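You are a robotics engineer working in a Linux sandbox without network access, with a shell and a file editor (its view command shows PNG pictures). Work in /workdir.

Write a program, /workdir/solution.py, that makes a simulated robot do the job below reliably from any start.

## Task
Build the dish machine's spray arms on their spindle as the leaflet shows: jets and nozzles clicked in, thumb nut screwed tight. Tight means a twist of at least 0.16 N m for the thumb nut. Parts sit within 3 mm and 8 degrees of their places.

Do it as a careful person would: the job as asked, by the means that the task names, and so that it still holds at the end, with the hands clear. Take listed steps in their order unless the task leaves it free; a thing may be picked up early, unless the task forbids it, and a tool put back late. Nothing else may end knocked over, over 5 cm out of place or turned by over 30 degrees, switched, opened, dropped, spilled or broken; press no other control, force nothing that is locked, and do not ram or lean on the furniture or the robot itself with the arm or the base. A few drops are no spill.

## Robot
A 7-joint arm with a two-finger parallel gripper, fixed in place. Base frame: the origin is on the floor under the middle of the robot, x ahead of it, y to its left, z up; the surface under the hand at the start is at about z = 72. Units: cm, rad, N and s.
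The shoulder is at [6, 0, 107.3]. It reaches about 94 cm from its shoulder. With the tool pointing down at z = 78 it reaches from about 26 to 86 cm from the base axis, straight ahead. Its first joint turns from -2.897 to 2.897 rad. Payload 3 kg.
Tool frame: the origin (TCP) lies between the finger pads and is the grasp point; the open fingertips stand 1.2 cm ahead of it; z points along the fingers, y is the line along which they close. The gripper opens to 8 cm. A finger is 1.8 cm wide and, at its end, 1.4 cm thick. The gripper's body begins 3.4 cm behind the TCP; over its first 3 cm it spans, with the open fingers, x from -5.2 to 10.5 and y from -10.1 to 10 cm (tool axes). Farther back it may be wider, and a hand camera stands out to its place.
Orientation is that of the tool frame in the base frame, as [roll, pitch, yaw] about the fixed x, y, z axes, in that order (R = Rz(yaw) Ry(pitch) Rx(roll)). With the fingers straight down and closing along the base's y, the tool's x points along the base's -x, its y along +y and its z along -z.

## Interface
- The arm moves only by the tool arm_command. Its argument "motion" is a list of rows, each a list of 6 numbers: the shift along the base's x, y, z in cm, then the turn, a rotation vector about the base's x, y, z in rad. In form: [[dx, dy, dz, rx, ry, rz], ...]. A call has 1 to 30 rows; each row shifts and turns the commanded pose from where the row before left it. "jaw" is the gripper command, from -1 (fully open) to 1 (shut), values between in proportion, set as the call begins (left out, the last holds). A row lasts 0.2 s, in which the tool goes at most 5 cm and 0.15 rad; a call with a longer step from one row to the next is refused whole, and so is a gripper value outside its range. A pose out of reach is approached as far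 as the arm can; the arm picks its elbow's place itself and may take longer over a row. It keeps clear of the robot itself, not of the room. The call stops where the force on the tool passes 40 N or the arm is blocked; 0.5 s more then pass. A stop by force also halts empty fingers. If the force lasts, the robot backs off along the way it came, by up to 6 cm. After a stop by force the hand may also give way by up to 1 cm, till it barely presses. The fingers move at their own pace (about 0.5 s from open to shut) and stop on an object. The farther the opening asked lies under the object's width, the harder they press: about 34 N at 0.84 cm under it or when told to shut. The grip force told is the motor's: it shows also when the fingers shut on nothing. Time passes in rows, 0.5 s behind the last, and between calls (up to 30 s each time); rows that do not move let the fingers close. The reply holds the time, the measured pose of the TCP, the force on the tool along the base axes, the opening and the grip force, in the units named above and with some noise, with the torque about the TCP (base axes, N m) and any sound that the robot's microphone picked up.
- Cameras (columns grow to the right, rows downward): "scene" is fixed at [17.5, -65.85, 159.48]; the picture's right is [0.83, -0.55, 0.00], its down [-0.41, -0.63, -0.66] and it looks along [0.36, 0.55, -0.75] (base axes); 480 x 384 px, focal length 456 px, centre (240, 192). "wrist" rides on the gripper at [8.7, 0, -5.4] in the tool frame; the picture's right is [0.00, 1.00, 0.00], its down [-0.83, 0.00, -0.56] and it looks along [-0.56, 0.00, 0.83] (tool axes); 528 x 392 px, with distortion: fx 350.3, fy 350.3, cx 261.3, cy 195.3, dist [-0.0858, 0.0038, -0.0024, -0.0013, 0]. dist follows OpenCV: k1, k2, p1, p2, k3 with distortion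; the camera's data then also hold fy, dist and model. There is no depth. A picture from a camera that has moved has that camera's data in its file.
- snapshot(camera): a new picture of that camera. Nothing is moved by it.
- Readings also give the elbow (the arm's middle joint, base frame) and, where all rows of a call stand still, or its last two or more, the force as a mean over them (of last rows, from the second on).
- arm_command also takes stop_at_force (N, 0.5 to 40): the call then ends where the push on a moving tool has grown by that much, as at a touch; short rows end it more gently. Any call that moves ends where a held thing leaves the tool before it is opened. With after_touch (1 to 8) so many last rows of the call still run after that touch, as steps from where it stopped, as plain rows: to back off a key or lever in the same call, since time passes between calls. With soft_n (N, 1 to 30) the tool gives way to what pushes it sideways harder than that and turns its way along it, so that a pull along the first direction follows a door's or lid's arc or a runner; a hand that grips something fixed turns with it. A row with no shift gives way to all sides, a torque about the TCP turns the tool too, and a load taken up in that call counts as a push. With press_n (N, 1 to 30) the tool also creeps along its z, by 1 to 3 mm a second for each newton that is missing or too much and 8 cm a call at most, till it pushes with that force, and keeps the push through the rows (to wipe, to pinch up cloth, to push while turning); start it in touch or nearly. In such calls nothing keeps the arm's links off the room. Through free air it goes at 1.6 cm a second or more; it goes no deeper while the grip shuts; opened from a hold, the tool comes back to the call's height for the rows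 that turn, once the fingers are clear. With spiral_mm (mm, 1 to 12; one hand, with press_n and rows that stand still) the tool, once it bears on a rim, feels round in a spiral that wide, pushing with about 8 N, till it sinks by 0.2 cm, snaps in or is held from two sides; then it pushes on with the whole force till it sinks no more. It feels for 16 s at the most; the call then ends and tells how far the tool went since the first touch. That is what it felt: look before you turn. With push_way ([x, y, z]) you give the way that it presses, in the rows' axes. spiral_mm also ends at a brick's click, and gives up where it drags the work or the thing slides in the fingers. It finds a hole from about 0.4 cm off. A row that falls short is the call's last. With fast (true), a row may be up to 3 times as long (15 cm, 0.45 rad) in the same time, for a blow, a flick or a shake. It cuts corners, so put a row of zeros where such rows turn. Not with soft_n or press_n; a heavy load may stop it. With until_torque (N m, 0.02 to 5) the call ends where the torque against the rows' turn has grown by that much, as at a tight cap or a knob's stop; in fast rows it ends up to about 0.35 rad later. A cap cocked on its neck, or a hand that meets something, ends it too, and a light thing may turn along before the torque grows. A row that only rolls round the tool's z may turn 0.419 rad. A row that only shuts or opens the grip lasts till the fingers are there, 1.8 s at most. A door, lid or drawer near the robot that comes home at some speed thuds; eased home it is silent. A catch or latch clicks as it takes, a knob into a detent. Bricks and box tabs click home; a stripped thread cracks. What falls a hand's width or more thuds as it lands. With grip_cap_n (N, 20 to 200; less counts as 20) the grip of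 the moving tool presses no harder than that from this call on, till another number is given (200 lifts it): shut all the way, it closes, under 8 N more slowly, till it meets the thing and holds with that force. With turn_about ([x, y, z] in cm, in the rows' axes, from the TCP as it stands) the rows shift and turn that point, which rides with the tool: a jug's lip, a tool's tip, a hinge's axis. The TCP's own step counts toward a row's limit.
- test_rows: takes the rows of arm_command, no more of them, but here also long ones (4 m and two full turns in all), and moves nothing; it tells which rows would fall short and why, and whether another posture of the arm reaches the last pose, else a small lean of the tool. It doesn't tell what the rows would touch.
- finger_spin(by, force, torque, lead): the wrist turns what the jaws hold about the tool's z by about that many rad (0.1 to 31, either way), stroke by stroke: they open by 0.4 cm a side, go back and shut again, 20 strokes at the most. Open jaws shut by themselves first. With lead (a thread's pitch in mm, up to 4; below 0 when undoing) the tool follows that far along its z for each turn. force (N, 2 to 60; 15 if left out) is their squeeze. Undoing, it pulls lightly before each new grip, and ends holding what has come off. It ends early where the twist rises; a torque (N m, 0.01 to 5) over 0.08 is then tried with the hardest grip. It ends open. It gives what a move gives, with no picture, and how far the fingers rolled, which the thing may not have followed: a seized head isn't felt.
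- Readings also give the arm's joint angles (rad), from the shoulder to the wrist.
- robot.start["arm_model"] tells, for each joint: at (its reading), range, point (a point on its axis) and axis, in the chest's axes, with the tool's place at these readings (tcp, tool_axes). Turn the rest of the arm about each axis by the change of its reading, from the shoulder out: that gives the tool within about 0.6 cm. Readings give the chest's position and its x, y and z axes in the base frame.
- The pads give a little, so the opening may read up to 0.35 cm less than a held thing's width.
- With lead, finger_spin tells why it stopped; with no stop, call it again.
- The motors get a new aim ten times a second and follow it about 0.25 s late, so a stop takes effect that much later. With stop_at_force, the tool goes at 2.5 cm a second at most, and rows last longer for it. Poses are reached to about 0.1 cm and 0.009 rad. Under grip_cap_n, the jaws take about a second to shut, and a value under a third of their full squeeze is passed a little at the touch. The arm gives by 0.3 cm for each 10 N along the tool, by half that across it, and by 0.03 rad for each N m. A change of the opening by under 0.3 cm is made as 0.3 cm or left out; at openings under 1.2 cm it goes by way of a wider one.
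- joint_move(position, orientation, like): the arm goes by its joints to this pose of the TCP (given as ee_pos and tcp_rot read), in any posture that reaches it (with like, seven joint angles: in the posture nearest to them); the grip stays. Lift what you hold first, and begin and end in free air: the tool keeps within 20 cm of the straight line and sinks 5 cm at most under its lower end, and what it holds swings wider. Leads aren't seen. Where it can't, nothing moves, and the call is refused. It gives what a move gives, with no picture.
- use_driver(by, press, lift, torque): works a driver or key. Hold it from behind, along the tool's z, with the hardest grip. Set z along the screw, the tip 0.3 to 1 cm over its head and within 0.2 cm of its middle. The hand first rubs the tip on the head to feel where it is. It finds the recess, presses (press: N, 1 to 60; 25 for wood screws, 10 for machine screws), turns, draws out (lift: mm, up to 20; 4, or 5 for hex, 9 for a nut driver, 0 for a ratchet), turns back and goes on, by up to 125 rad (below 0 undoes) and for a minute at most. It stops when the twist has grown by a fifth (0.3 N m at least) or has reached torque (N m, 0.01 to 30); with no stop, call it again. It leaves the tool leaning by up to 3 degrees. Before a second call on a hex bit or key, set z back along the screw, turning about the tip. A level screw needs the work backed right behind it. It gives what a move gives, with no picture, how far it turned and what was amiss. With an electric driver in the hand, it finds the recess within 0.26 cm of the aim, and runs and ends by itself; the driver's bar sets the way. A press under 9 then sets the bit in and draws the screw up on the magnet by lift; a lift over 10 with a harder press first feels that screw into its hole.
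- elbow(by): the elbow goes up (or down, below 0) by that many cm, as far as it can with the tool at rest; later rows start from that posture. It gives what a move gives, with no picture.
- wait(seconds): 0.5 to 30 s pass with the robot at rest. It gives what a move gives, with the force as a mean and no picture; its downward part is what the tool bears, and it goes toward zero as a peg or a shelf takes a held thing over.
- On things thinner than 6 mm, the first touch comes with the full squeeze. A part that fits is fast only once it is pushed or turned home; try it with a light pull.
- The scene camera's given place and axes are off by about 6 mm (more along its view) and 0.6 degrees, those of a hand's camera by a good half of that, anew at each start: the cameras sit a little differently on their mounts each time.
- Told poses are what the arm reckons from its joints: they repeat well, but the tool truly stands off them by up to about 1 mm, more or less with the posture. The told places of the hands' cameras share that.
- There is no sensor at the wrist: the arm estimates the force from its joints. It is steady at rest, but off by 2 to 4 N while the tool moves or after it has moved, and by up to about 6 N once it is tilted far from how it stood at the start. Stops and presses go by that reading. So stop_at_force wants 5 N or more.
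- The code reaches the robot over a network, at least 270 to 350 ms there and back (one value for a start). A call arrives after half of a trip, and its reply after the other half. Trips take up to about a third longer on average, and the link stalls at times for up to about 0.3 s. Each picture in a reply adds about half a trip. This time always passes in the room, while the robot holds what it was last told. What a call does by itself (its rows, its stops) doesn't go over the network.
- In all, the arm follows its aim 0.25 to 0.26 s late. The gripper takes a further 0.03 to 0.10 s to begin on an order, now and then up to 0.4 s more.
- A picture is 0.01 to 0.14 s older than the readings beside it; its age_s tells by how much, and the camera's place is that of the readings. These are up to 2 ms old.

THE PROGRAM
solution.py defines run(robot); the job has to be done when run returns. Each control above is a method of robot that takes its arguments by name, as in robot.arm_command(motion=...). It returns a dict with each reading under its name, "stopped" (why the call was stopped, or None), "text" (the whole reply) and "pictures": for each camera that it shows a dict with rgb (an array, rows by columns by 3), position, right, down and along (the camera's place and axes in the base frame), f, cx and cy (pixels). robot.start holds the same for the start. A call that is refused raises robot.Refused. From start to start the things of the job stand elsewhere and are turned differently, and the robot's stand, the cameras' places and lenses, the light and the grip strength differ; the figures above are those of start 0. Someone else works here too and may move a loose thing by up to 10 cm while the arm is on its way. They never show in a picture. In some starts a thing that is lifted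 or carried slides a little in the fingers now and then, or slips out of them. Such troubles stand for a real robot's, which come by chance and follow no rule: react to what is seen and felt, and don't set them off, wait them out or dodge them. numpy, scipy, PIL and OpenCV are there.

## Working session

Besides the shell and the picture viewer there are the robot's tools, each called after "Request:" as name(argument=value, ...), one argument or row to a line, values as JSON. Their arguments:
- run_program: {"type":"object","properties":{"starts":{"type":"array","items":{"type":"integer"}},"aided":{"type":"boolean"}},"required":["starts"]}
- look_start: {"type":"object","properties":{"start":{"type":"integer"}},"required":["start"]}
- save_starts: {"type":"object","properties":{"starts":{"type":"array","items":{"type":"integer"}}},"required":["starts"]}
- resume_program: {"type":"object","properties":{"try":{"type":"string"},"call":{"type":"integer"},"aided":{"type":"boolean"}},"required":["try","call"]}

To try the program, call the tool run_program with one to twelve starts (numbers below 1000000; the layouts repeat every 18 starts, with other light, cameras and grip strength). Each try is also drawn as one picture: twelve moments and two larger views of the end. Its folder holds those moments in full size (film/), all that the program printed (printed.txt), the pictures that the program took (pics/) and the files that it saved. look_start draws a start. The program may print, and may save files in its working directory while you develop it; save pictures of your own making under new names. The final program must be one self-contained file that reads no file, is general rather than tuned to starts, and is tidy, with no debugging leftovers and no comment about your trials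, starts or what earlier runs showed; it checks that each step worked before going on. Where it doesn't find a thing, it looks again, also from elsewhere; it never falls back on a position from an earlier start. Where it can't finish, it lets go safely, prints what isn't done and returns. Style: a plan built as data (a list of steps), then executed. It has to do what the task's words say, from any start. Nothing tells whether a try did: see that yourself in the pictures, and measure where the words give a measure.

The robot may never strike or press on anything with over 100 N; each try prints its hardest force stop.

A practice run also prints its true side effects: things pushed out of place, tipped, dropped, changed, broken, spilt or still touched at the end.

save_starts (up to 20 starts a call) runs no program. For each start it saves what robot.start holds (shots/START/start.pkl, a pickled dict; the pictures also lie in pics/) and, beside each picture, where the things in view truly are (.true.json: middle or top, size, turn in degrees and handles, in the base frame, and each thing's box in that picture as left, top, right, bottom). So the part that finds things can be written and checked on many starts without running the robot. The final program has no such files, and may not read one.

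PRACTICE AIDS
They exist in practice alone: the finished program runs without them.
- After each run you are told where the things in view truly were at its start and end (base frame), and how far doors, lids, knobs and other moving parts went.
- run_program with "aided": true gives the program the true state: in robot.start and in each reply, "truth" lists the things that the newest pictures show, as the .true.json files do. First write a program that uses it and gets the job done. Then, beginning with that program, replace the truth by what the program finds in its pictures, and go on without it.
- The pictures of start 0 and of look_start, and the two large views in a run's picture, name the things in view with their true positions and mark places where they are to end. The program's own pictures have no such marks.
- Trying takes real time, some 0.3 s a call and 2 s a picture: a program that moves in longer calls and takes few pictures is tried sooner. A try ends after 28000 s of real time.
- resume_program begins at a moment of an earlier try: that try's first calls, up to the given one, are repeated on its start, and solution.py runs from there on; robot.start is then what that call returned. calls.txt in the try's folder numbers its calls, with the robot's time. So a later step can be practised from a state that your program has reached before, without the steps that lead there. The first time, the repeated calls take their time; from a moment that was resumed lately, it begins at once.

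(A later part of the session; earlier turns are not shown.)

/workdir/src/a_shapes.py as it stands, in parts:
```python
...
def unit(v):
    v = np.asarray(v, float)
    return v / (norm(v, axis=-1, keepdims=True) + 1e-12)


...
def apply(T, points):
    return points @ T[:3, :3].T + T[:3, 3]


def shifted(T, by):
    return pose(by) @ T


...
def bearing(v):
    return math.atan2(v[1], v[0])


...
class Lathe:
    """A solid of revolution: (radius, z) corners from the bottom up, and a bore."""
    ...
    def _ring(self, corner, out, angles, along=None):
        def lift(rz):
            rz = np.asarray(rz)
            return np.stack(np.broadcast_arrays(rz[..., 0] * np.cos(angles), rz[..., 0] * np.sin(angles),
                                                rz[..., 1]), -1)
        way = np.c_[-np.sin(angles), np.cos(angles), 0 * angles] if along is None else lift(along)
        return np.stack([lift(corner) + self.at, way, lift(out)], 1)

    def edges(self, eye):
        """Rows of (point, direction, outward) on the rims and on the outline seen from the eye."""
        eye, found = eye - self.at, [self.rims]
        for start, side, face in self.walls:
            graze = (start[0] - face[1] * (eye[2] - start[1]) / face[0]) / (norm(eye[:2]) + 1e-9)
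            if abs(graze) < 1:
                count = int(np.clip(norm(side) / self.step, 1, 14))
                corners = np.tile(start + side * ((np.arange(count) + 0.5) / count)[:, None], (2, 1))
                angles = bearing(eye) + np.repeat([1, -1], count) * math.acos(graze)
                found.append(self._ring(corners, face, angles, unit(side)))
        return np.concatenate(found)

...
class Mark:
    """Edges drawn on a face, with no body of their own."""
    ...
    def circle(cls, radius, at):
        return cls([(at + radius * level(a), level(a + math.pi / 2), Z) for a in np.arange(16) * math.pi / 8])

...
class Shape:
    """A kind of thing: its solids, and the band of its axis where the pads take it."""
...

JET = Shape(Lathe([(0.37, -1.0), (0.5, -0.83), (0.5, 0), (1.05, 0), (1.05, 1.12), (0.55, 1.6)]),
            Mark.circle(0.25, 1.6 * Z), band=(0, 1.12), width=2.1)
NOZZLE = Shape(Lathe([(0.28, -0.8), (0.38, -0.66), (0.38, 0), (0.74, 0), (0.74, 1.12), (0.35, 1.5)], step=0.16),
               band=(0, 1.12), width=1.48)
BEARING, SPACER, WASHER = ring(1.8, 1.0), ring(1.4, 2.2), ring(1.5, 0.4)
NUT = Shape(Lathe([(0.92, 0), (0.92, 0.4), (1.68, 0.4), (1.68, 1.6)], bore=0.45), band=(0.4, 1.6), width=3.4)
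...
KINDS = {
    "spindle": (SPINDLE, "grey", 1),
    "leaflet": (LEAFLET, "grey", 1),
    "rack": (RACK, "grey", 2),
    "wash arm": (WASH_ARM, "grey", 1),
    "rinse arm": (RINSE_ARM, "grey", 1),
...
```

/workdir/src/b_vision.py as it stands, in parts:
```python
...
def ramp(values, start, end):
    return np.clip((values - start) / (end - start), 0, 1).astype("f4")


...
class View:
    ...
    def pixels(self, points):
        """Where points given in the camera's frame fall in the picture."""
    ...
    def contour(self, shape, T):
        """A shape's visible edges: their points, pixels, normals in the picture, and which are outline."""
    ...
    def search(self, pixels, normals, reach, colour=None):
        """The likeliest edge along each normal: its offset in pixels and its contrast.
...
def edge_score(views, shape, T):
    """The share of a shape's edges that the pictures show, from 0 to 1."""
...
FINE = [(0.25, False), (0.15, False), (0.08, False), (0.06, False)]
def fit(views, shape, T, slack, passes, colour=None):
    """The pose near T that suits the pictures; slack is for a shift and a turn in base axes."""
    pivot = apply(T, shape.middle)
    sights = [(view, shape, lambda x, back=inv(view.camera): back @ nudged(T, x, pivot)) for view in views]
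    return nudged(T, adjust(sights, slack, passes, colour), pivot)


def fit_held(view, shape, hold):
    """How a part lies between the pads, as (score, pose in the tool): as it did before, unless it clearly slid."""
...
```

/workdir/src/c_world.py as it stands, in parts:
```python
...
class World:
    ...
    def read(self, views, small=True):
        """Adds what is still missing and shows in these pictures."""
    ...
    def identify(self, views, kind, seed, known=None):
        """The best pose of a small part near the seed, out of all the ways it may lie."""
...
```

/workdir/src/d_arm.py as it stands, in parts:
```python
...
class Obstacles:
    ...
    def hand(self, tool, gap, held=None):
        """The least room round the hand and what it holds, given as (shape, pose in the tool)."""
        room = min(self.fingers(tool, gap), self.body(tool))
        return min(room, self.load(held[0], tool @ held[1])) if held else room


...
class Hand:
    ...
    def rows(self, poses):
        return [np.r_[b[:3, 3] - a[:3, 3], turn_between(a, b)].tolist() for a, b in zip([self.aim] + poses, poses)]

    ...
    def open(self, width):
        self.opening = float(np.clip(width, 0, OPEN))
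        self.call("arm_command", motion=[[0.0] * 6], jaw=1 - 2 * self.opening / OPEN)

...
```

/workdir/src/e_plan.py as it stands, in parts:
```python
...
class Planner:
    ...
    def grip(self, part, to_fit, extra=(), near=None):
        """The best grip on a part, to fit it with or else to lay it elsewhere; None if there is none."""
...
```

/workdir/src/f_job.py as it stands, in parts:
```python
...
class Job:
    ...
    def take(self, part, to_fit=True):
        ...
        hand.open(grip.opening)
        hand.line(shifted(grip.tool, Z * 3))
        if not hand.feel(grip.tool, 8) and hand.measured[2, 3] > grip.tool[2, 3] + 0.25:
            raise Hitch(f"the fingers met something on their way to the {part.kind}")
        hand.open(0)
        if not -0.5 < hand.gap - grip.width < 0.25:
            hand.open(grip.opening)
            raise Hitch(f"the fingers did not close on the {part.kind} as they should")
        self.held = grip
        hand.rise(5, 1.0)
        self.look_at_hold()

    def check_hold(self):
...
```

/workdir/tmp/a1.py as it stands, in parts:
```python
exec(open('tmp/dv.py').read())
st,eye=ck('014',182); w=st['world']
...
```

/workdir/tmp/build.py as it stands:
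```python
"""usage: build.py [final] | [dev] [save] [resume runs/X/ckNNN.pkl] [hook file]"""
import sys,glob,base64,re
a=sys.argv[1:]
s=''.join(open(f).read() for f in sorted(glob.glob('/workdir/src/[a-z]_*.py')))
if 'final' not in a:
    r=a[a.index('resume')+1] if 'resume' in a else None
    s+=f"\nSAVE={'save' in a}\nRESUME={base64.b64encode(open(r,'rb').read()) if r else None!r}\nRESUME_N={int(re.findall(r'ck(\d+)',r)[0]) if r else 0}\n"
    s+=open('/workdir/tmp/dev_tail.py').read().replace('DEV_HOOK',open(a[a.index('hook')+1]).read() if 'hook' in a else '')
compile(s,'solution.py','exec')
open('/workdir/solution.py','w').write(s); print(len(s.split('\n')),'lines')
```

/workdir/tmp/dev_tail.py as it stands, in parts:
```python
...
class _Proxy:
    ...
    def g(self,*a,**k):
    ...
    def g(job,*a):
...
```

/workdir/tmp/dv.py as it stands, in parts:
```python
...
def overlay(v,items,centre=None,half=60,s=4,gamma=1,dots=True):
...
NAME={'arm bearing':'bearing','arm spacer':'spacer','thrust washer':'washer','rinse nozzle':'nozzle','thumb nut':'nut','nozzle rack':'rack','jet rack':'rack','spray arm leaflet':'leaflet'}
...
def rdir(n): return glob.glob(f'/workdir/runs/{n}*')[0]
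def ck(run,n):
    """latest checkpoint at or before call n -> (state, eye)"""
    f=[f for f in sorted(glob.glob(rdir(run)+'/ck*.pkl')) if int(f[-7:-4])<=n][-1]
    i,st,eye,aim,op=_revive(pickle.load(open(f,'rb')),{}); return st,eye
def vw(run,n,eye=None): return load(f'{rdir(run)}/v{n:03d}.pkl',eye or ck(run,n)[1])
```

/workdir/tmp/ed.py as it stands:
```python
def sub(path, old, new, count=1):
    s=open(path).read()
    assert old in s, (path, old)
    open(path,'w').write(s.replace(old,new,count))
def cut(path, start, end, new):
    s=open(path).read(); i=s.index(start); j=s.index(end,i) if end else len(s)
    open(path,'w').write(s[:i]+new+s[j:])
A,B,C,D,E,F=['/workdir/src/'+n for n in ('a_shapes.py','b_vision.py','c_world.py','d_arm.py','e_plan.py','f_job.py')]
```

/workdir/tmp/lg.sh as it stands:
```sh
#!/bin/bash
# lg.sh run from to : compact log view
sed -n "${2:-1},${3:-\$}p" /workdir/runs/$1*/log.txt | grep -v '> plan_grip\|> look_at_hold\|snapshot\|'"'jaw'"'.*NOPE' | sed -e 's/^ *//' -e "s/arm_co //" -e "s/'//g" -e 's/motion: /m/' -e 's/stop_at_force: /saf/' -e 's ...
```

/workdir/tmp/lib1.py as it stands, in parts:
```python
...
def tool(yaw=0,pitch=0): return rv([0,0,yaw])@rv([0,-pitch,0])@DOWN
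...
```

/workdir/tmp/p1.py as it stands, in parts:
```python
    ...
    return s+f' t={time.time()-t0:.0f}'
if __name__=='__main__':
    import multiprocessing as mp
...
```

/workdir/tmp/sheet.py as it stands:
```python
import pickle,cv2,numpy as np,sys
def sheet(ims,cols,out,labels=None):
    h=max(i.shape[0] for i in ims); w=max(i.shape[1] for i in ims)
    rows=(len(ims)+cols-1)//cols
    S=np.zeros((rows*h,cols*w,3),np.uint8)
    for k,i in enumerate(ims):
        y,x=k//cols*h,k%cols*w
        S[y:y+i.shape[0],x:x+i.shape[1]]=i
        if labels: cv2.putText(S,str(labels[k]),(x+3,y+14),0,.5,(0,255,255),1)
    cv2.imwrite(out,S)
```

View /workdir/tmp/a.png

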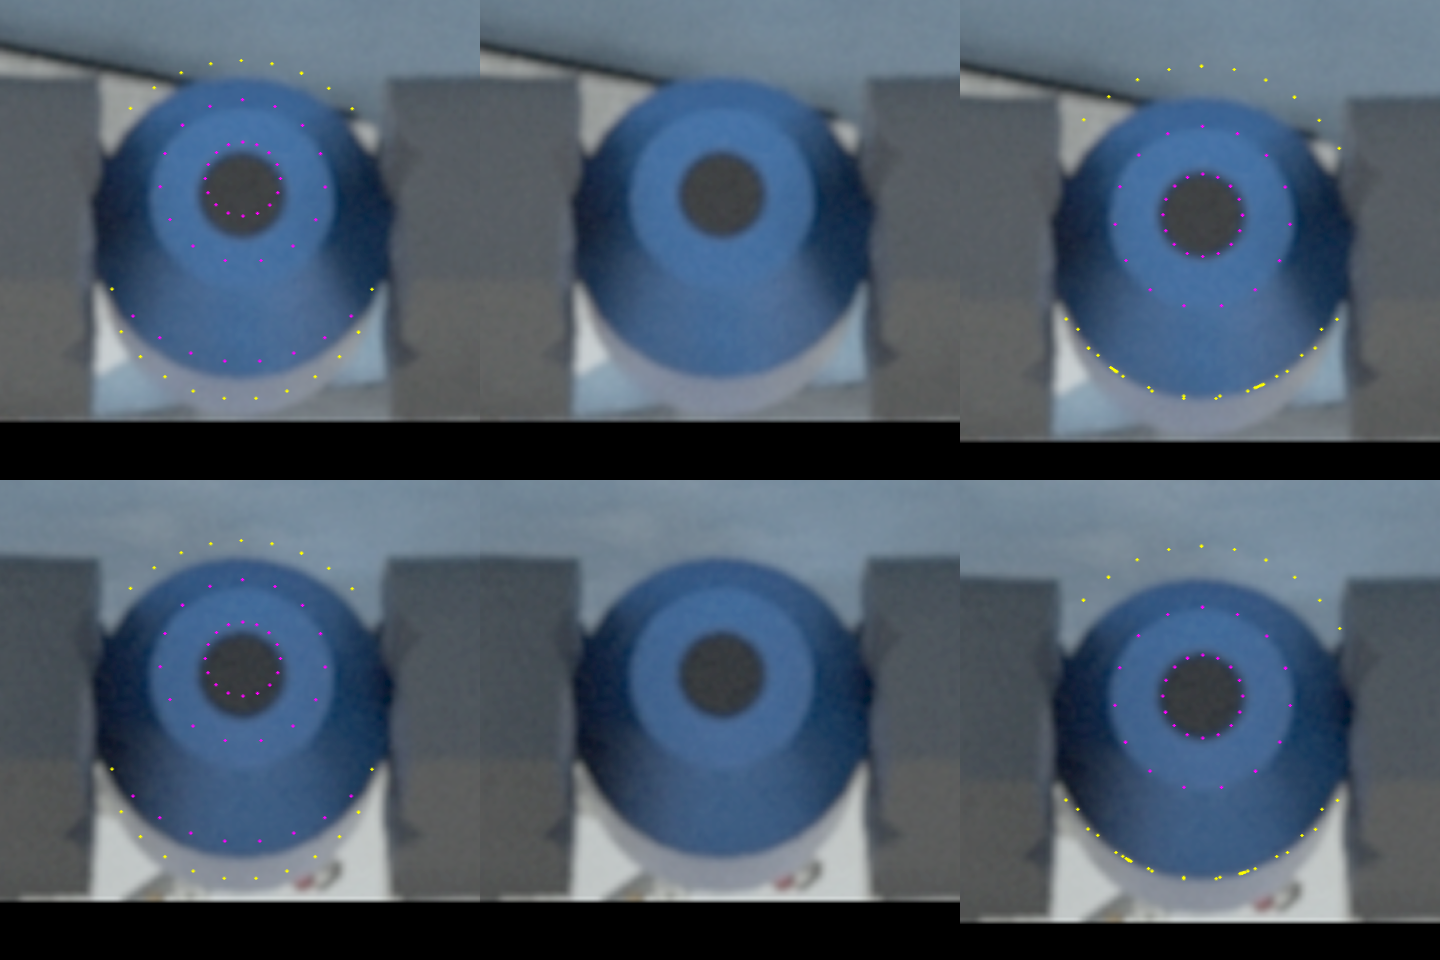

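```bash
cd /workdir && python - <<'EOF'
exec(open('tmp/ed.py').read())
sub(A,'''                count = int(np.clip(norm(side) / self.step, 1, 14))
                corners = np.tile(start + side * ((np.arange(count) + 0.5) / count)[:, None], (2, 1))
                angles = bearing(eye) + np.repeat([1, -1], count) * math.acos(graze)
                found.append(self._ring(corners, face, angles, unit(side)))
''','''                point, way, _ = self._ring(start, face, np.array([bearing(eye) + math.acos(graze)]), side)[0]
                count = min(14, round(norm(np.cross(way, unit(point - self.at - eye))) / self.step))
                corners = np.tile(start + side * ((np.arange(count) + 0.5) / max(count, 1))[:, None], (2, 1))
                angles = bearing(eye) + np.repeat([1, -1], count) * math.acos(graze)
                found.append(self._ring(corners, face, angles, unit(side)))
''')
sub(A,'''JET = Shape(Lathe([(0.37, -1.0), (0.5, -0.83), (0.5, 0), (1.05, 0), (1.05, 1.12), (0.55, 1.6)]),
            Mark.circle(0.25, 1.6 * Z)''','''JET = Shape(Lathe([(0.41, -1.0), (0.5, -0.86), (0.5, 0), (1.05, 0), (1.05, 1.12), (0.6, 1.6)]),
            Mark.circle(0.28, 1.6 * Z)''')
sub(F,'''        self.held = grip
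''','''        self.held = grip
        slip = apply(inv(hand.measured), grip.tool[:3, 3])
        grip.hold = shifted(grip.hold, slip * (1, 0, 1))
''')
EOF
cat > tmp/mc.py <<'EOF'
"""model calibration: mc.py kind run[,run..]; uses logged recognise / look_at_hold views"""
exec(open('tmp/dv.py').read())
import re
def groups(run,kinds):
    out=[];cur=None;n=0
    for l in open(rdir(run)+'/log.txt'):
        m=re.search(r'#(\d+) snapshot',l)
        if m: n=int(m[1])
        if '> take' in l: cur=[]
        m=re.search(r'= recognise True (.*?)@\[(.*?)\]',l)
        if m and m[1] in kinds and cur is not None:
            cur.append(n); mid=np.array(m[2].split(),float); kind=m[1]
        if '= look_at_hold' in l and cur:
            out.append((run,kind,mid,cur[-2:],n)); cur=None
    return out
def one(g):
    run,kind,mid,ns,nh=g; st,eye=ck(run,nh); V=[vw(run,n,eye) for n in ns]
    th=st['world'].identify(V,kind,mid); vh=vw(run,nh,eye)
    t=min((t for t in V[-1].d['truth'] if NAME.get(t['name'],t['name'])==kind),key=lambda t:norm(mid-t['centre']))
    _,hold=fit_held(vh,th.shape,inv(vh.tool)@shifted(th.at,Z*5))
    return [V,th.at,t],[[vh],vh.tool@hold,None]
if __name__=='__main__':
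    kinds=sys.argv[1].split(','); sh=KINDS[kinds[0]][0]
    G=[g for r in sys.argv[2].split(',') for g in groups(r,kinds)]
    seen=set(); G=[g for g in G if (k:=(g[0],tuple((g[2]/4).round()))) not in seen and not seen.add(k)][:int(sys.argv[3]) if len(sys.argv)>3 else 14]
    D=[d for g in G for d in one(g)]; print(len(D))
    L=sh.solids[0]; prof=L.profile.copy(); bore=L.bore; marks=[(norm(m.rims[0,0,:2]),m.rims[0,0,2]) for m in sh.solids[1:]]
    P=np.vstack([prof]+([[bore,prof[0,1]],[bore,prof[-1,1]]] if bore else [])+marks); P0=P.copy()
    def make(P):
        k=len(prof); return Shape(Lathe(P[:k],bore=P[k:k+2,0].mean() if bore else 0,step=L.step),*[Mark.circle(r,z*Z) for r,z in P[k+2*bool(bore):]],band=sh.band)
    for it in range(5):
        s=make(P); H=np.eye(P.size)/.03**2; gq=H@(P0-P).ravel()*.2; cnt=np.zeros(len(P))
        for d in D:
            V,T,t=d; T=d[1]=fit(V,s,T,[.3]*3+[.1]*3,FINE[1:]); rows=[]
            for v in V:
                C_=inv(v.camera)@T; pts,px,n,o=v.contour(s,C_); off,con=v.search(px,n,2.5); w=ramp(con,3,14)/(1+(off/.8)**2)
                rz=np.c_[norm(pts[:,:2],axis=1),pts[:,2]]; dist=norm(rz[:,None]-P,axis=2); W=(dist<.012)*1.
                for j in np.where(W.sum(1)==0)[0]:
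                    a=np.argmin([dist[j,k]+dist[j,k+1]-norm(P[k]-P[k+1]) for k in range(len(prof)-1)]); u=dist[j,a]/(dist[j,a]+dist[j,a+1]); W[j,a],W[j,a+1]=1-u,u
                f=lambda q:((v.pixels(apply(C_,q))-px)*n).sum(1)/1e-3
                Jr=f(pts+1e-3*unit(pts*(1,1,0))); Jz=f(pts+1e-3*Z); Js=np.stack([W*Jr[:,None],W*Jz[:,None]],-1).reshape(len(pts),-1)
                Jp=np.array([f(pts+1e-3*e) for e in np.eye(3)]+[f(pts+1e-3*np.cross(e,pts)) for e in np.eye(3)[:2]]).T
                rows.append((Js,Jp,off,w)); cnt+=W.T@w
            Js,Jp,off,w=[np.concatenate(x) for x in zip(*rows)]
            A_=Jp.T*w@Jp+np.eye(5)*1e-2; B_=Js.T*w@Jp; K=B_@inv(A_)
            H+=Js.T*w@Js-K@B_.T; gq+=Js.T*w@off-K@(Jp.T*w@off)
        P=P+np.linalg.solve(H,gq).reshape(P.shape)*.9
        errs=np.array([apply(T,sh.middle)-t['centre'] for V,T,t in D if t])
        print(it,np.mean([edge_score(V,s,T) for V,T,t in D]).round(3),'err',errs.mean(0),errs.std(0))
    print(np.c_[P0,P,cnt.round()])
    s=make(P); sheet([overlay(V[-1],[(s,T)],half=int(sh.reach*36)+6,s=160/(sh.reach*36+6),gamma=.7) for V,T,t in D[:10]],5,'tmp/a.png')
EOF
export OMP_NUM_THREADS=1 OPENBLAS_NUM_THREADS=1; python tmp/mc.py "blue jet,red jet" 013,014; cp tmp/a.png tmp/b.png;  python tmp/mc.py nozzle 013,014; python -c "
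import cv2,sys;sys.path.insert(0,'tmp')
from sheet import sheet
sheet([cv2.imread('tmp/b.png'),cv2.imread('tmp/a.png')],1,'tmp/a.png')"
```

```text
12
0 0.59 err [-0.083 -0.036 -0.031] [0.028 0.041 0.046]
1 0.62 err [-0.075 -0.042 -0.004] [0.028 0.049 0.048]
2 0.623 err [-0.072 -0.043  0.005] [0.029 0.051 0.049]
3 0.624 err [-0.07  -0.043  0.007] [0.03  0.052 0.051]
4 0.624 err [-0.071 -0.043  0.008] [0.03  0.053 0.052]
[[  0.41   -1.      0.388  -1.001  96.   ]
 [  0.5    -0.86    0.523  -0.825  66.   ]
 [  0.5     0.      0.525  -0.047  60.   ]
 [  1.05    0.      1.023  -0.009 270.   ]
 [  1.05    1.12    1.03    1.1   166.   ]
 [  0.6     1.6     0.603   1.619  77.   ]
 [  0.28    1.6     0.274   1.625  88.   ]]
8
0 0.648 err [-0.041 -0.061  0.047] [0.031 0.021 0.145]
1 0.674 err [-0.046 -0.057  0.082] [0.022 0.022 0.138]
2 0.682 err [-0.051 -0.054  0.098] [0.019 0.023 0.136]
3 0.694 err [-0.055 -0.054  0.11 ] [0.019 0.025 0.139]
4 0.7 err [-0.058 -0.053  0.117] [0.021 0.026 0.14 ]
[[  0.28   -0.8     0.275  -0.786  97.   ]
 [  0.38   -0.66    0.337  -0.71   80.   ]
 [  0.38    0.      0.396  -0.008  77.   ]
 [  0.74    0.      0.72    0.007 229.   ]
 [  0.74    1.12    0.713   1.127 184.   ]
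 [  0.35    1.5     0.343   1.531  68.   ]]
```

View /workdir/tmp/a.png

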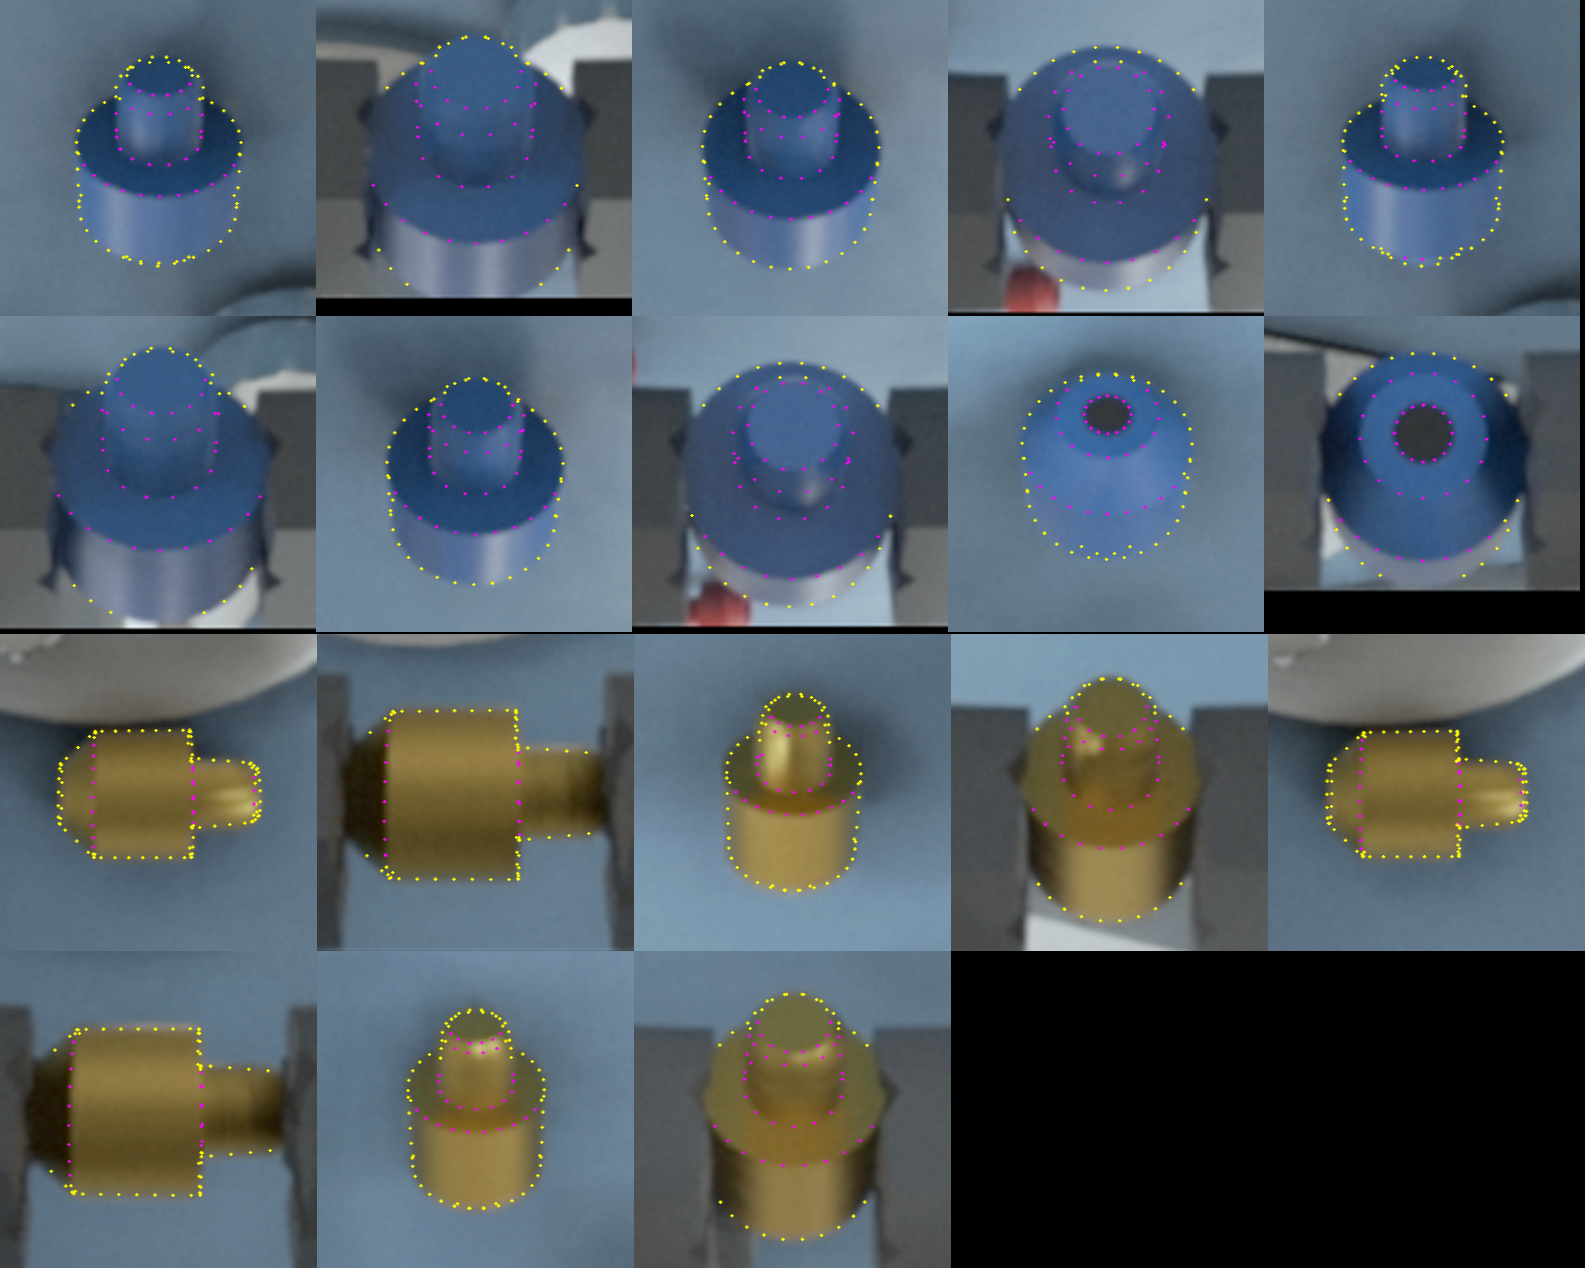

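```bash
cd /workdir && python - <<'EOF'
exec(open('tmp/ed.py').read())
cut(A,'JET = Shape','BEARING,','''JET = Shape(Lathe([(0.39, -1.0), (0.52, -0.82), (0.52, 0), (1.025, 0), (1.03, 1.1), (0.6, 1.61)]),
            Mark.circle(0.275, 1.61 * Z), band=(0, 1.1), width=2.1)
NOZZLE = Shape(Lathe([(0.28, -0.8), (0.38, -0.6), (0.39, 0), (0.73, 0), (0.73, 1.12), (0.35, 1.52)], step=0.16),
               band=(0, 1.12), width=1.48)
''')
EOF
sed -n '168,171p' runs/014_start3/calls.txt; grep "#17[01] \|#169 " runs/014_start3/log.txt | cut -c1-100; python tmp/build.py save resume runs/014_start3/ck170.pkl
```

```text
168 399.4 s arm_command
169 400.6 s arm_command
170 400.9 s snapshot
171 402.3 s arm_command
  #169 arm_co {'motion': 1, 'jaw': -1.0} t=400.6 p=[61.41, -16.11, 89.4] F=[1.4, 0.3, 1.6] gap=7.99 
  #170 snapshot
    #171 arm_co {'motion': 1, 'jaw': -1.0} t=402.3 p=[61.41, -16.11, 89.4] F=[1.4, 0.3, 1.6] gap=7.9
1945 lines
```

Request:
resume_program(
  try="014_start3",
  call=169,
  aided=true,
)

```text
start 3: the program ran to its end; ended at 1123 s after 346 calls; force stops 0; side effects: none; picture: runs/015_start3/film.png
truly, at the start (base frame, cm): arm bearing middle [58.3, 24.9, 72.5], turned 139.0 degrees; wash arm middle [72.2, 2.8, 73.2], turned 88.0 degrees; arm spacer middle [57.7, -23.8, 73.1], turned 74.0 degrees; rinse arm middle [65.5, -43.4, 73.0], turned -90.0 degrees; thrust washer middle [51.5, -42.6, 74.8], turned -56.0 degrees; red jet middle [46.2, 8.8, 73.0], turned -165.0 degrees; blue jet middle [42.8, -21.7, 73.0], turned 88.0 degrees; blue jet middle [70.9, -20.8, 73.0], turned 168.0 degrees; red jet middle [47.1, -13.1, 73.0], turned -71.0 degrees; rinse nozzle middle [63.7, -10.6, 72.7], turned 61.0 degrees; rinse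 nozzle middle [73.2, -50.0, 72.7], turned 151.0 degrees; rinse nozzle middle [52.7, -24.4, 72.7], turned 61.0 degrees; rinse nozzle middle [51.2, -57.6, 72.7], turned 144.0 degrees; thumb nut middle [65.6, -21.9, 72.8], turned -12.0 degrees; nozzle rack middle [46.9, -40.8, 73.3], turned -56.0 degrees
truly, at the end (base frame, cm): wash arm middle [61.5, -16.0, 77.7], turned 16.0 degrees; red jet middle [73.5, -12.6, 78.6], turned 107.0 degrees; rinse nozzle middle [64.1, 15.6, 72.8], turned -8.0 degrees; thumb nut middle [38.1, 1.0, 72.8], turned 47.0 degrees; jet rack middle [57.5, 10.0, 73.2], turned -90.0 degrees
washer on the spindle: the washer caught on the spindle
thumb nut screwed tight: there is no clear way for the hand
thumb nut screwed tight: there is no clear way for the hand
thumb nut screwed tight: there is no clear way for the hand
thumb nut screwed tight: there is no clear way for the hand
Not done: thumb nut screwed tight; arms crossed
```

```bash
cd /workdir && W=175 tmp/lg.sh 015 | grep -E "^=====|look_at_hold|saf(6|14|22|30|36)|^= plug|^= thread|HITCH" | sed -e 's/\["stopped.*,/ /; s/\["stopped.*//; s/\[stopped.*,//' | head -90
```

```text
===== step 5 first blue jet in an inner socket after call 170 cpu=1
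= look_at_hold o=[-1.13 0. 0.84] pitch=-75.6 y=0.00 blue jet@[ 33.99 -25.24 78.02] tilt=91 s=0.77 | err=[-0.11 -0.04 0.02] ttilt=90 tyaw=-120.0 (0.3s)
= look_at_hold o=[-1.17 -0. 0.81] pitch=-74.8 y=-0.00 blue jet@[ 67.26 -12.9 85.49] tilt=1 s=0.72 | err=[-0.04 0. 0.29] ttilt=0 tyaw=94.0 (0.3s)
= look_at_hold o=[-1.18 -0. 0.81] pitch=-74.9 y=-0.00 blue jet@[ 67.35 -11.87 81.35] tilt=0 s=0.73 | err=[-0.05 0.03 0.25] ttilt=0 tyaw=86.0 (0.3s)
#192 {m25, saf6} p=[67.77, -13.91, 79.79] F=[1.8, -6.3, 5.4] gap=1.97 stopped in row 13
#193 {m16, saf14} p=[67.77, -13.91, 79.78] F=[1.4, -4.3, 6.9] gap=1.97 stopped in row 7
#194 {m16, saf22} p=[67.79, -13.91, 79.37] F=[1.5, -4.4, 6.2] gap=1.99 stopped in row 13[heard: snap, "stopped in row 13: the force on the tool changed by as much as was asked
= plug blue jet@[ 67.73 -14.48 78.56] tilt=0 s=0.75 | err=[-0.07 0.02 -0.04] ttilt=0 tyaw=86.0 (5.2s)
===== step 6 second blue jet in an inner socket after call 198 cpu=6
= look_at_hold o=[-1.12 -0. 0.71] pitch=-74.8 y=-0.00 blue jet@[ 32.2 -48.3 77.96] tilt=90 s=0.69 | err=[-0. -0.1 -0.04] ttilt=90 tyaw=-150.0 (0.4s)
= look_at_hold o=[-1.12 -0. 0.69] pitch=-74.8 y=0.00 blue jet@[ 55.25 -19.24 85.44] tilt=0 s=0.75 | err=[-0.05 -0.04 -0.06] ttilt=1 tyaw=-86.0 (0.3s)
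= look_at_hold o=[-1.11 -0.01 0.69] pitch=-74.6 y=0.00 blue jet@[ 55.32 -20.31 81.15] tilt=0 s=0.68 | err=[-0.08 -0.11 -0.05] ttilt=1 tyaw=-86.0 (0.3s)
#218 {m25, saf6} p=[55.19, -18.11, 79.59] F=[0.9, 1.4, 2.5] gap=1.97 stopped in row 11
#219 {m15, saf14} p=[55.2, -18.14, 79.38] F=[2.7, 2.2, 5.7] gap=1.97 stopped in row 8
#220 {m13, saf22} p=[55.2, -18.16, 79.3] F=[1.3, 2.0, 3.4] gap=1.97 stopped in row 9[heard: snap, "stopped in row 9: the force on the tool changed by as much as was asked; the
= plug blue jet@[ 55.22 -17.83 78.5 ] tilt=0 s=0.58 | err=[-0.08 -0.13 -0.1 ] ttilt=0 tyaw=-86.0; blue jet@[ 67.74 -14.33 78.52] tilt=0 s=0.75 | err=[-0.06 -0.13 -0.08] ttilt=
===== step 7 first red jet in an outer socket after call 224 cpu=11
= look_at_hold o=[-1.02 0. 0.58] pitch=-80.9 y=0.00 red jet@[ 47.05 -13.19 78.03] tilt=91 s=0.85 | err=[-0.05 -0.09 0.03] ttilt=90 tyaw=-127.0 (0.3s)
= look_at_hold o=[-1.01 -0. 0.58] pitch=-80.6 y=0.00 red jet@[ 48.96 -18.04 85.5 ] tilt=0 s=0.83 | err=[-0.04 -0.04 -0. ] ttilt=1 tyaw=105.0 (0.3s)
= look_at_hold o=[-1.01 -0. 0.58] pitch=-80.4 y=0.00 red jet@[ 48.7 -17.12 81.36] tilt=0 s=0.82 | err=[-0.1 -0.02 0.06] ttilt=1 tyaw=106.0 (0.3s)
#245 {m29, saf6} p=[49.37, -19.09, 79.09] F=[2.5, -5.7, 2.4] gap=1.97 stopped in row 15
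#246 {m16, saf14} p=[49.34, -19.09, 78.93] F=[2.5, -5.4, 6.8] gap=1.97 stopped in row 8
#247 {m15, saf22} p=[49.31, -19.13, 78.8] F=[2.1, -5.4, 8.5] gap=1.99 stopped in row 10[heard: snap, "stopped in row 10: the force on the tool changed by as much as was asked;
= plug red jet@[ 49.47 -19.53 78.55] tilt=0 s=0.72 | err=[-0.13 -0.03 -0.05] ttilt=0 tyaw=106.0 (4.2s)
===== step 8 second red jet in an outer socket after call 251 cpu=15
= look_at_hold o=[-1.05 0. 0.47] pitch=-80.5 y=0.00 red jet@[46.06 8.58 77.93] tilt=90 s=0.84 | err=[-0.14 -0.02 -0.07] ttilt=90 tyaw=151.0 (0.3s)
= look_at_hold o=[-1.05 -0. 0.47] pitch=-80.4 y=0.00 red jet@[ 73.18 -11.14 85.37] tilt=0 s=0.79 | err=[-0.02 -0.04 0.07] ttilt=1 tyaw=107.0 (0.3s)
= look_at_hold o=[-1.05 -0. 0.47] pitch=-80.4 y=0.01 red jet@[ 72.77 -10.06 81.31] tilt=0 s=0.77 | err=[-0.03 0.04 0.01] ttilt=0 tyaw=107.0 (0.3s)
#271 {m29, saf6} p=[73.43, -12.21, 79.06] F=[0.7, -3.3, 5.5] gap=1.97 stopped in row 16
#272 {m16, saf14} p=[73.48, -12.29, 78.98] F=[-0.4, -4.4, 7.9] gap=1.97 stopped in row 9
#273 {m15, saf22} p=[73.5, -12.31, 78.79] F=[-0.2, -4.4, 9.1] gap=1.97 stopped in row 13[heard: snap, "stopped in row 13: the force on the tool changed by as much as was asked
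= plug red jet@[ 49.46 -19.52 78.58] tilt=0 s=0.72 | err=[ 0.06 -0.02 -0.02] ttilt=0 tyaw=106.0; red jet@[ 73.47 -12.58 78.56] tilt=0 s=0.71 | err=[-0.03 -0.08 -0.04] ttilt=0 
===== step 9 spacer on the spindle after call 278 cpu=20
= look_at_hold o=[0.25 0. 1.74] pitch=15.1 y=-0.00 spacer@[ 57.72 -23.82 78.02] tilt=0 s=0.74 | err=[ 0.02 -0.02 0.02] ttilt=0 tyaw=74.0 (0.3s)
= look_at_hold o=[0.24 0. 1.73] pitch=15.1 y=-0.00 spacer@[ 61.5 -16.13 87.93] tilt=0 s=0.80 | err=[-0. -0.03 0.03] ttilt=0 tyaw=74.0 (0.3s)
= thread spacer@[ 61.44 -16.1 80. ] tilt=0 s=0.66 | err=[-0.06 -0.1 0. ] ttilt=0 tyaw=72.0 (6.2s)
===== step 10 rinse arm on the spindle after call 298 cpu=26
= look_at_hold o=[-0.04 -0.01 1.39] pitch=-0.4 y=0.00 rinse arm@[ 65.5 -43.53 77.96] tilt=0 s=0.46 yaw=90.3 | err=[-0. -0.13 -0.04] ttilt=0 tyaw=-90.0 (0.6s)
= look_at_hold o=[-0.34 -0.01 1.62] pitch=2.3 y=0.00 rinse arm@[ 61.34 -15.75 87.54] tilt=3 s=0.57 yaw=105.7 | err=[-0.16 0.25 -0.26] ttilt=0 tyaw=-74.0 (0.6s)
= thread rinse arm@[ 61.47 -16.09 82.06] tilt=0 s=0.53 yaw=105.5 | err=[-0.03 -0.09 -0.04] ttilt=0 tyaw=-74.0 (5.1s)
===== step 11 first nozzle in the rinse arm after call 329 cpu=31
= look_at_hold o=[0.67 0. 0.55] pitch=110.7 y=-0.00 nozzle@[ 73.1 -50.09 77.76] tilt=91 s=0.58 | err=[ 0. 0.01 -0.04] ttilt=90 tyaw=64.0 (0.3s)
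= look_at_hold o=[0.67 0. 0.54] pitch=110.5 y=0.00 nozzle@[ 32.11 -48.05 76.77] tilt=90 s=0.59 | err=[ 0.01 -0.05 -0.03] ttilt=90 tyaw=-113.0 (0.3s)
#346 {m11, saf6} p=[32.13, -47.92, 73.57] F=[0.7, -1.0, 3.1] gap=1.39 
= look_at_hold o=[-1.03 -0. 0.81] pitch=-84.0 y=-0.00 nozzle@[ 32.07 -48.06 77.74] tilt=89 s=0.55 | err=[-0.03 0.04 -0.06] ttilt=90 tyaw=-150.0 (0.2s)
= look_at_hold o=[-1.03 -0. 0.8 ] pitch=-84.1 y=-0.00 nozzle@[ 58.51 -11.11 89.81] tilt=0 s=0.48 | err=[-0.09 -0.01 0.01] ttilt=1 tyaw=-176.0 (0.2s)
= look_at_hold o=[-1.03 -0. 0.8 ] pitch=-84.1 y=-0.00 nozzle@[ 57.42 -11.16 85.53] tilt=0 s=0.43 | err=[-0.08 -0.06 -0.07] ttilt=1 tyaw=-176.0 (0.2s)
#369 {m23, saf6} p=[59.24, -10.82, 84.05] F=[0.4, 0.6, 3.9] gap=1.37 stopped in row 7
#370 {m18, saf14} p=[59.33, -10.8, 83.75] F=[2.1, 0.0, 4.1] gap=1.37 stopped in row 9
#371 {m16, saf22} p=[59.31, -10.8, 83.31] F=[1.6, 1.2, 6.2] gap=1.37 stopped in row 12[heard: snap, "stopped in row 12: the force on the tool changed by as much as was asked; 
= plug nozzle@[ 59.91 -10.79 82.79] tilt=0 s=0.54 | err=[-0.09 0.01 -0.11] ttilt=4 tyaw=-176.0 (12.9s)
===== step 12 second nozzle in the rinse arm after call 376 cpu=44
= look_at_hold o=[-0.92 -0.01 0.85] pitch=-84.0 y=0.00 nozzle@[43.57 28.1 77.73] tilt=89 s=0.50 | err=[-0.13 -0.1 0.03] ttilt=90 tyaw=-59.0 (0.2s)
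= look_at_hold o=[-0.92 -0. 0.85] pitch=-84.0 y=0.00 nozzle@[ 61.58 -22.15 89.81] tilt=0 s=0.45 | err=[-0.12 -0.05 0.01] ttilt=1 tyaw=103.0 (0.3s)
= look_at_hold o=[-0.92 -0. 0.85] pitch=-84.1 y=0.00 nozzle@[ 60.77 -22.71 85.63] tilt=0 s=0.42 | err=[-0.13 -0.11 0.03] ttilt=1 tyaw=103.0 (0.3s)
#397 {m23, saf6} p=[62.37, -21.7, 83.98] F=[2.8, -0.3, 3.0] gap=1.36 stopped in row 9
#398 {m18, saf14} p=[62.36, -21.68, 83.61] F=[1.9, -0.8, 1.4] gap=1.36 stopped in row 9[heard: snap, "stopped in row 9: the force on the tool changed by as much as was asked; 
= plug nozzle@[ 59.86 -10.76 82.78] tilt=0 s=0.54 | err=[-0.04 0.04 -0.12] ttilt=4 tyaw=-176.0; nozzle@[ 62.91 -21.33 82.77] tilt=0 s=0.64 | err=[-0.19 -0.03 -0.13] ttilt=1 ty
===== step 13 third nozzle in the rinse arm after call 402 cpu=51
= look_at_hold o=[-1.02 -0. 0.77] pitch=-84.9 y=-0.00 nozzle@[ 51.1 -57.71 77.75] tilt=90 s=0.54 | err=[-0. -0.01 -0.05] ttilt=90 tyaw=66.0 (0.2s)
= look_at_hold o=[-1.24 -0. 1.02] pitch=-62.5 y=-0.00 nozzle@[ 63.85 -28. 89.48] tilt=22 s=0.52 | err=[-0.05 -0.1 -0.32] ttilt=0 tyaw=-116.0 (0.2s)
= look_at_hold o=[-1.23 -0. 1.02] pitch=-62.4 y=-0.00 nozzle@[ 64.52 -29.25 85.56] tilt=0 s=0.51 | err=[-0.08 -0.15 -0.24] ttilt=23 tyaw=-94.0 (0.2s)
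#425 {m26, saf6} p=[64.58, -26.9, 83.68] F=[2.6, 0.9, 3.5] gap=1.36 stopped in row 16
#426 {m14, saf14} p=[64.61, -26.79, 83.46] F=[0.7, 4.1, 7.8] gap=1.39 stopped in row 10
#427 {m13, saf22} p=[64.53, -26.81, 82.85] F=[0.7, 11.3, 23.0] gap=1.39 
#428 {m2, saf30} p=[64.53, -26.81, 82.84] F=[0.8, 11.3, 22.8] gap=1.39 
#429 {m2, saf36} p=[64.53, -26.8, 82.84] F=[0.8, 11.4, 22.8] gap=1.39 
= plug nozzle@[ 60.03 -10.75 82.82] tilt=0 s=0.54 | err=[-0.07 -0.05 -0.18] ttilt=4 tyaw=-178.0; nozzle@[ 64.26 -26.7 82.81] tilt=0 s=0.36 | err=[-0.14 -0.5 -0.29] ttilt=33 ty
===== step 14 fourth nozzle in the rinse arm after call 434 cpu=56
= look_at_hold o=[-1.07 -0. 0.73] pitch=-83.9 y=-0.00 nozzle@[ 38.06 -57.09 77.76] tilt=89 s=0.57 | err=[-0.04 -0.09 -0.04] ttilt=90 tyaw=-151.0 (0.2s)
= look_at_hold o=[-1.06 -0. 0.73] pitch=-84.2 y=-0.00 nozzle@[58.12 -3.96 89.74] tilt=0 s=0.51 | err=[-0.08 -0.06 -0.06] ttilt=1 tyaw=-64.0 (0.3s)
= look_at_hold o=[-1.05 -0. 0.73] pitch=-84.4 y=0.00 nozzle@[57.82 -2.92 85.51] tilt=0 s=0.43 | err=[-0.08 -0.02 -0.09] ttilt=1 tyaw=-64.0 (0.2s)
#454 {m26, saf6} p=[58.4, -4.76, 83.68] F=[2.9, -5.6, 5.4] gap=1.39 stopped in row 11
#455 {m19, saf14} p=[58.46, -4.72, 83.59] F=[1.6, -3.7, 6.3] gap=1.39 stopped in row 7
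#456 {m18, saf22} p=[58.46, -4.68, 82.71] F=[0.7, -3.1, 12.6] gap=1.39 stopped in row 17
#457 {m11, saf30} p=[58.52, -4.68, 82.33] F=[-2.2, 0.5, 35.8] gap=1.39 
#458 {m2, saf36} p=[58.53, -4.68, 82.33] F=[-2.0, 0.5, 35.7] gap=1.39 
= plug nozzle@[ 59.77 -10.87 82.8 ] tilt=0 s=0.54 | err=[-0.13 0.03 -0.3 ] ttilt=5 tyaw=-175.0; nozzle@[ 64.86 -26.56 82.79] tilt=0 s=0.36 | err=[-0.04 -0.16 -0.21] ttilt=5 ty
===== step 15 washer on the spindle after call 463 cpu=62
= look_at_hold o=[-0.04 -0. 0.97] pitch=-1.0 y=0.00 washer@[ 51.44 -42.69 79.69] tilt=1 s=0.55 | err=[ 0.04 -0.09 -0.11] ttilt=0 tyaw=-56.0 (0.2s)
= look_at_hold o=[-0.06 -0. 0.95] pitch=-0.0 y=0.00 washer@[ 61.4 -16.16 87.12] tilt=1 s=0.51 | err=[-0. -0.06 -0.08] ttilt=1 tyaw=-6.0 (0.2s)
!! HITCH thread the washer caught on the spindle
===== step 15 washer on the spindle after call 493 cpu=67
= look_at_hold o=[-0.18 -0. 1.32] pitch=0.0 y=-0.00 washer@[ 61.55 -16.01 86.67] tilt=0 s=0.55 | err=[ 0.05 0.09 -0.13] ttilt=1 tyaw=-8.0 (0.2s)
= thread washer@[ 61.43 -16.1 83.3 ] tilt=0 s=0.70 | err=[-0.07 -0.1 0. ] ttilt=0 tyaw=-13.0 (0.9s)
===== step 16 thumb nut screwed tight after call 501 cpu=68
!! HITCH take there is no clear way for the hand
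!! HITCH screw there is no clear way for the hand
===== step 16 thumb nut screwed tight after call 510 cpu=70
!! HITCH take there is no clear way for the hand
```

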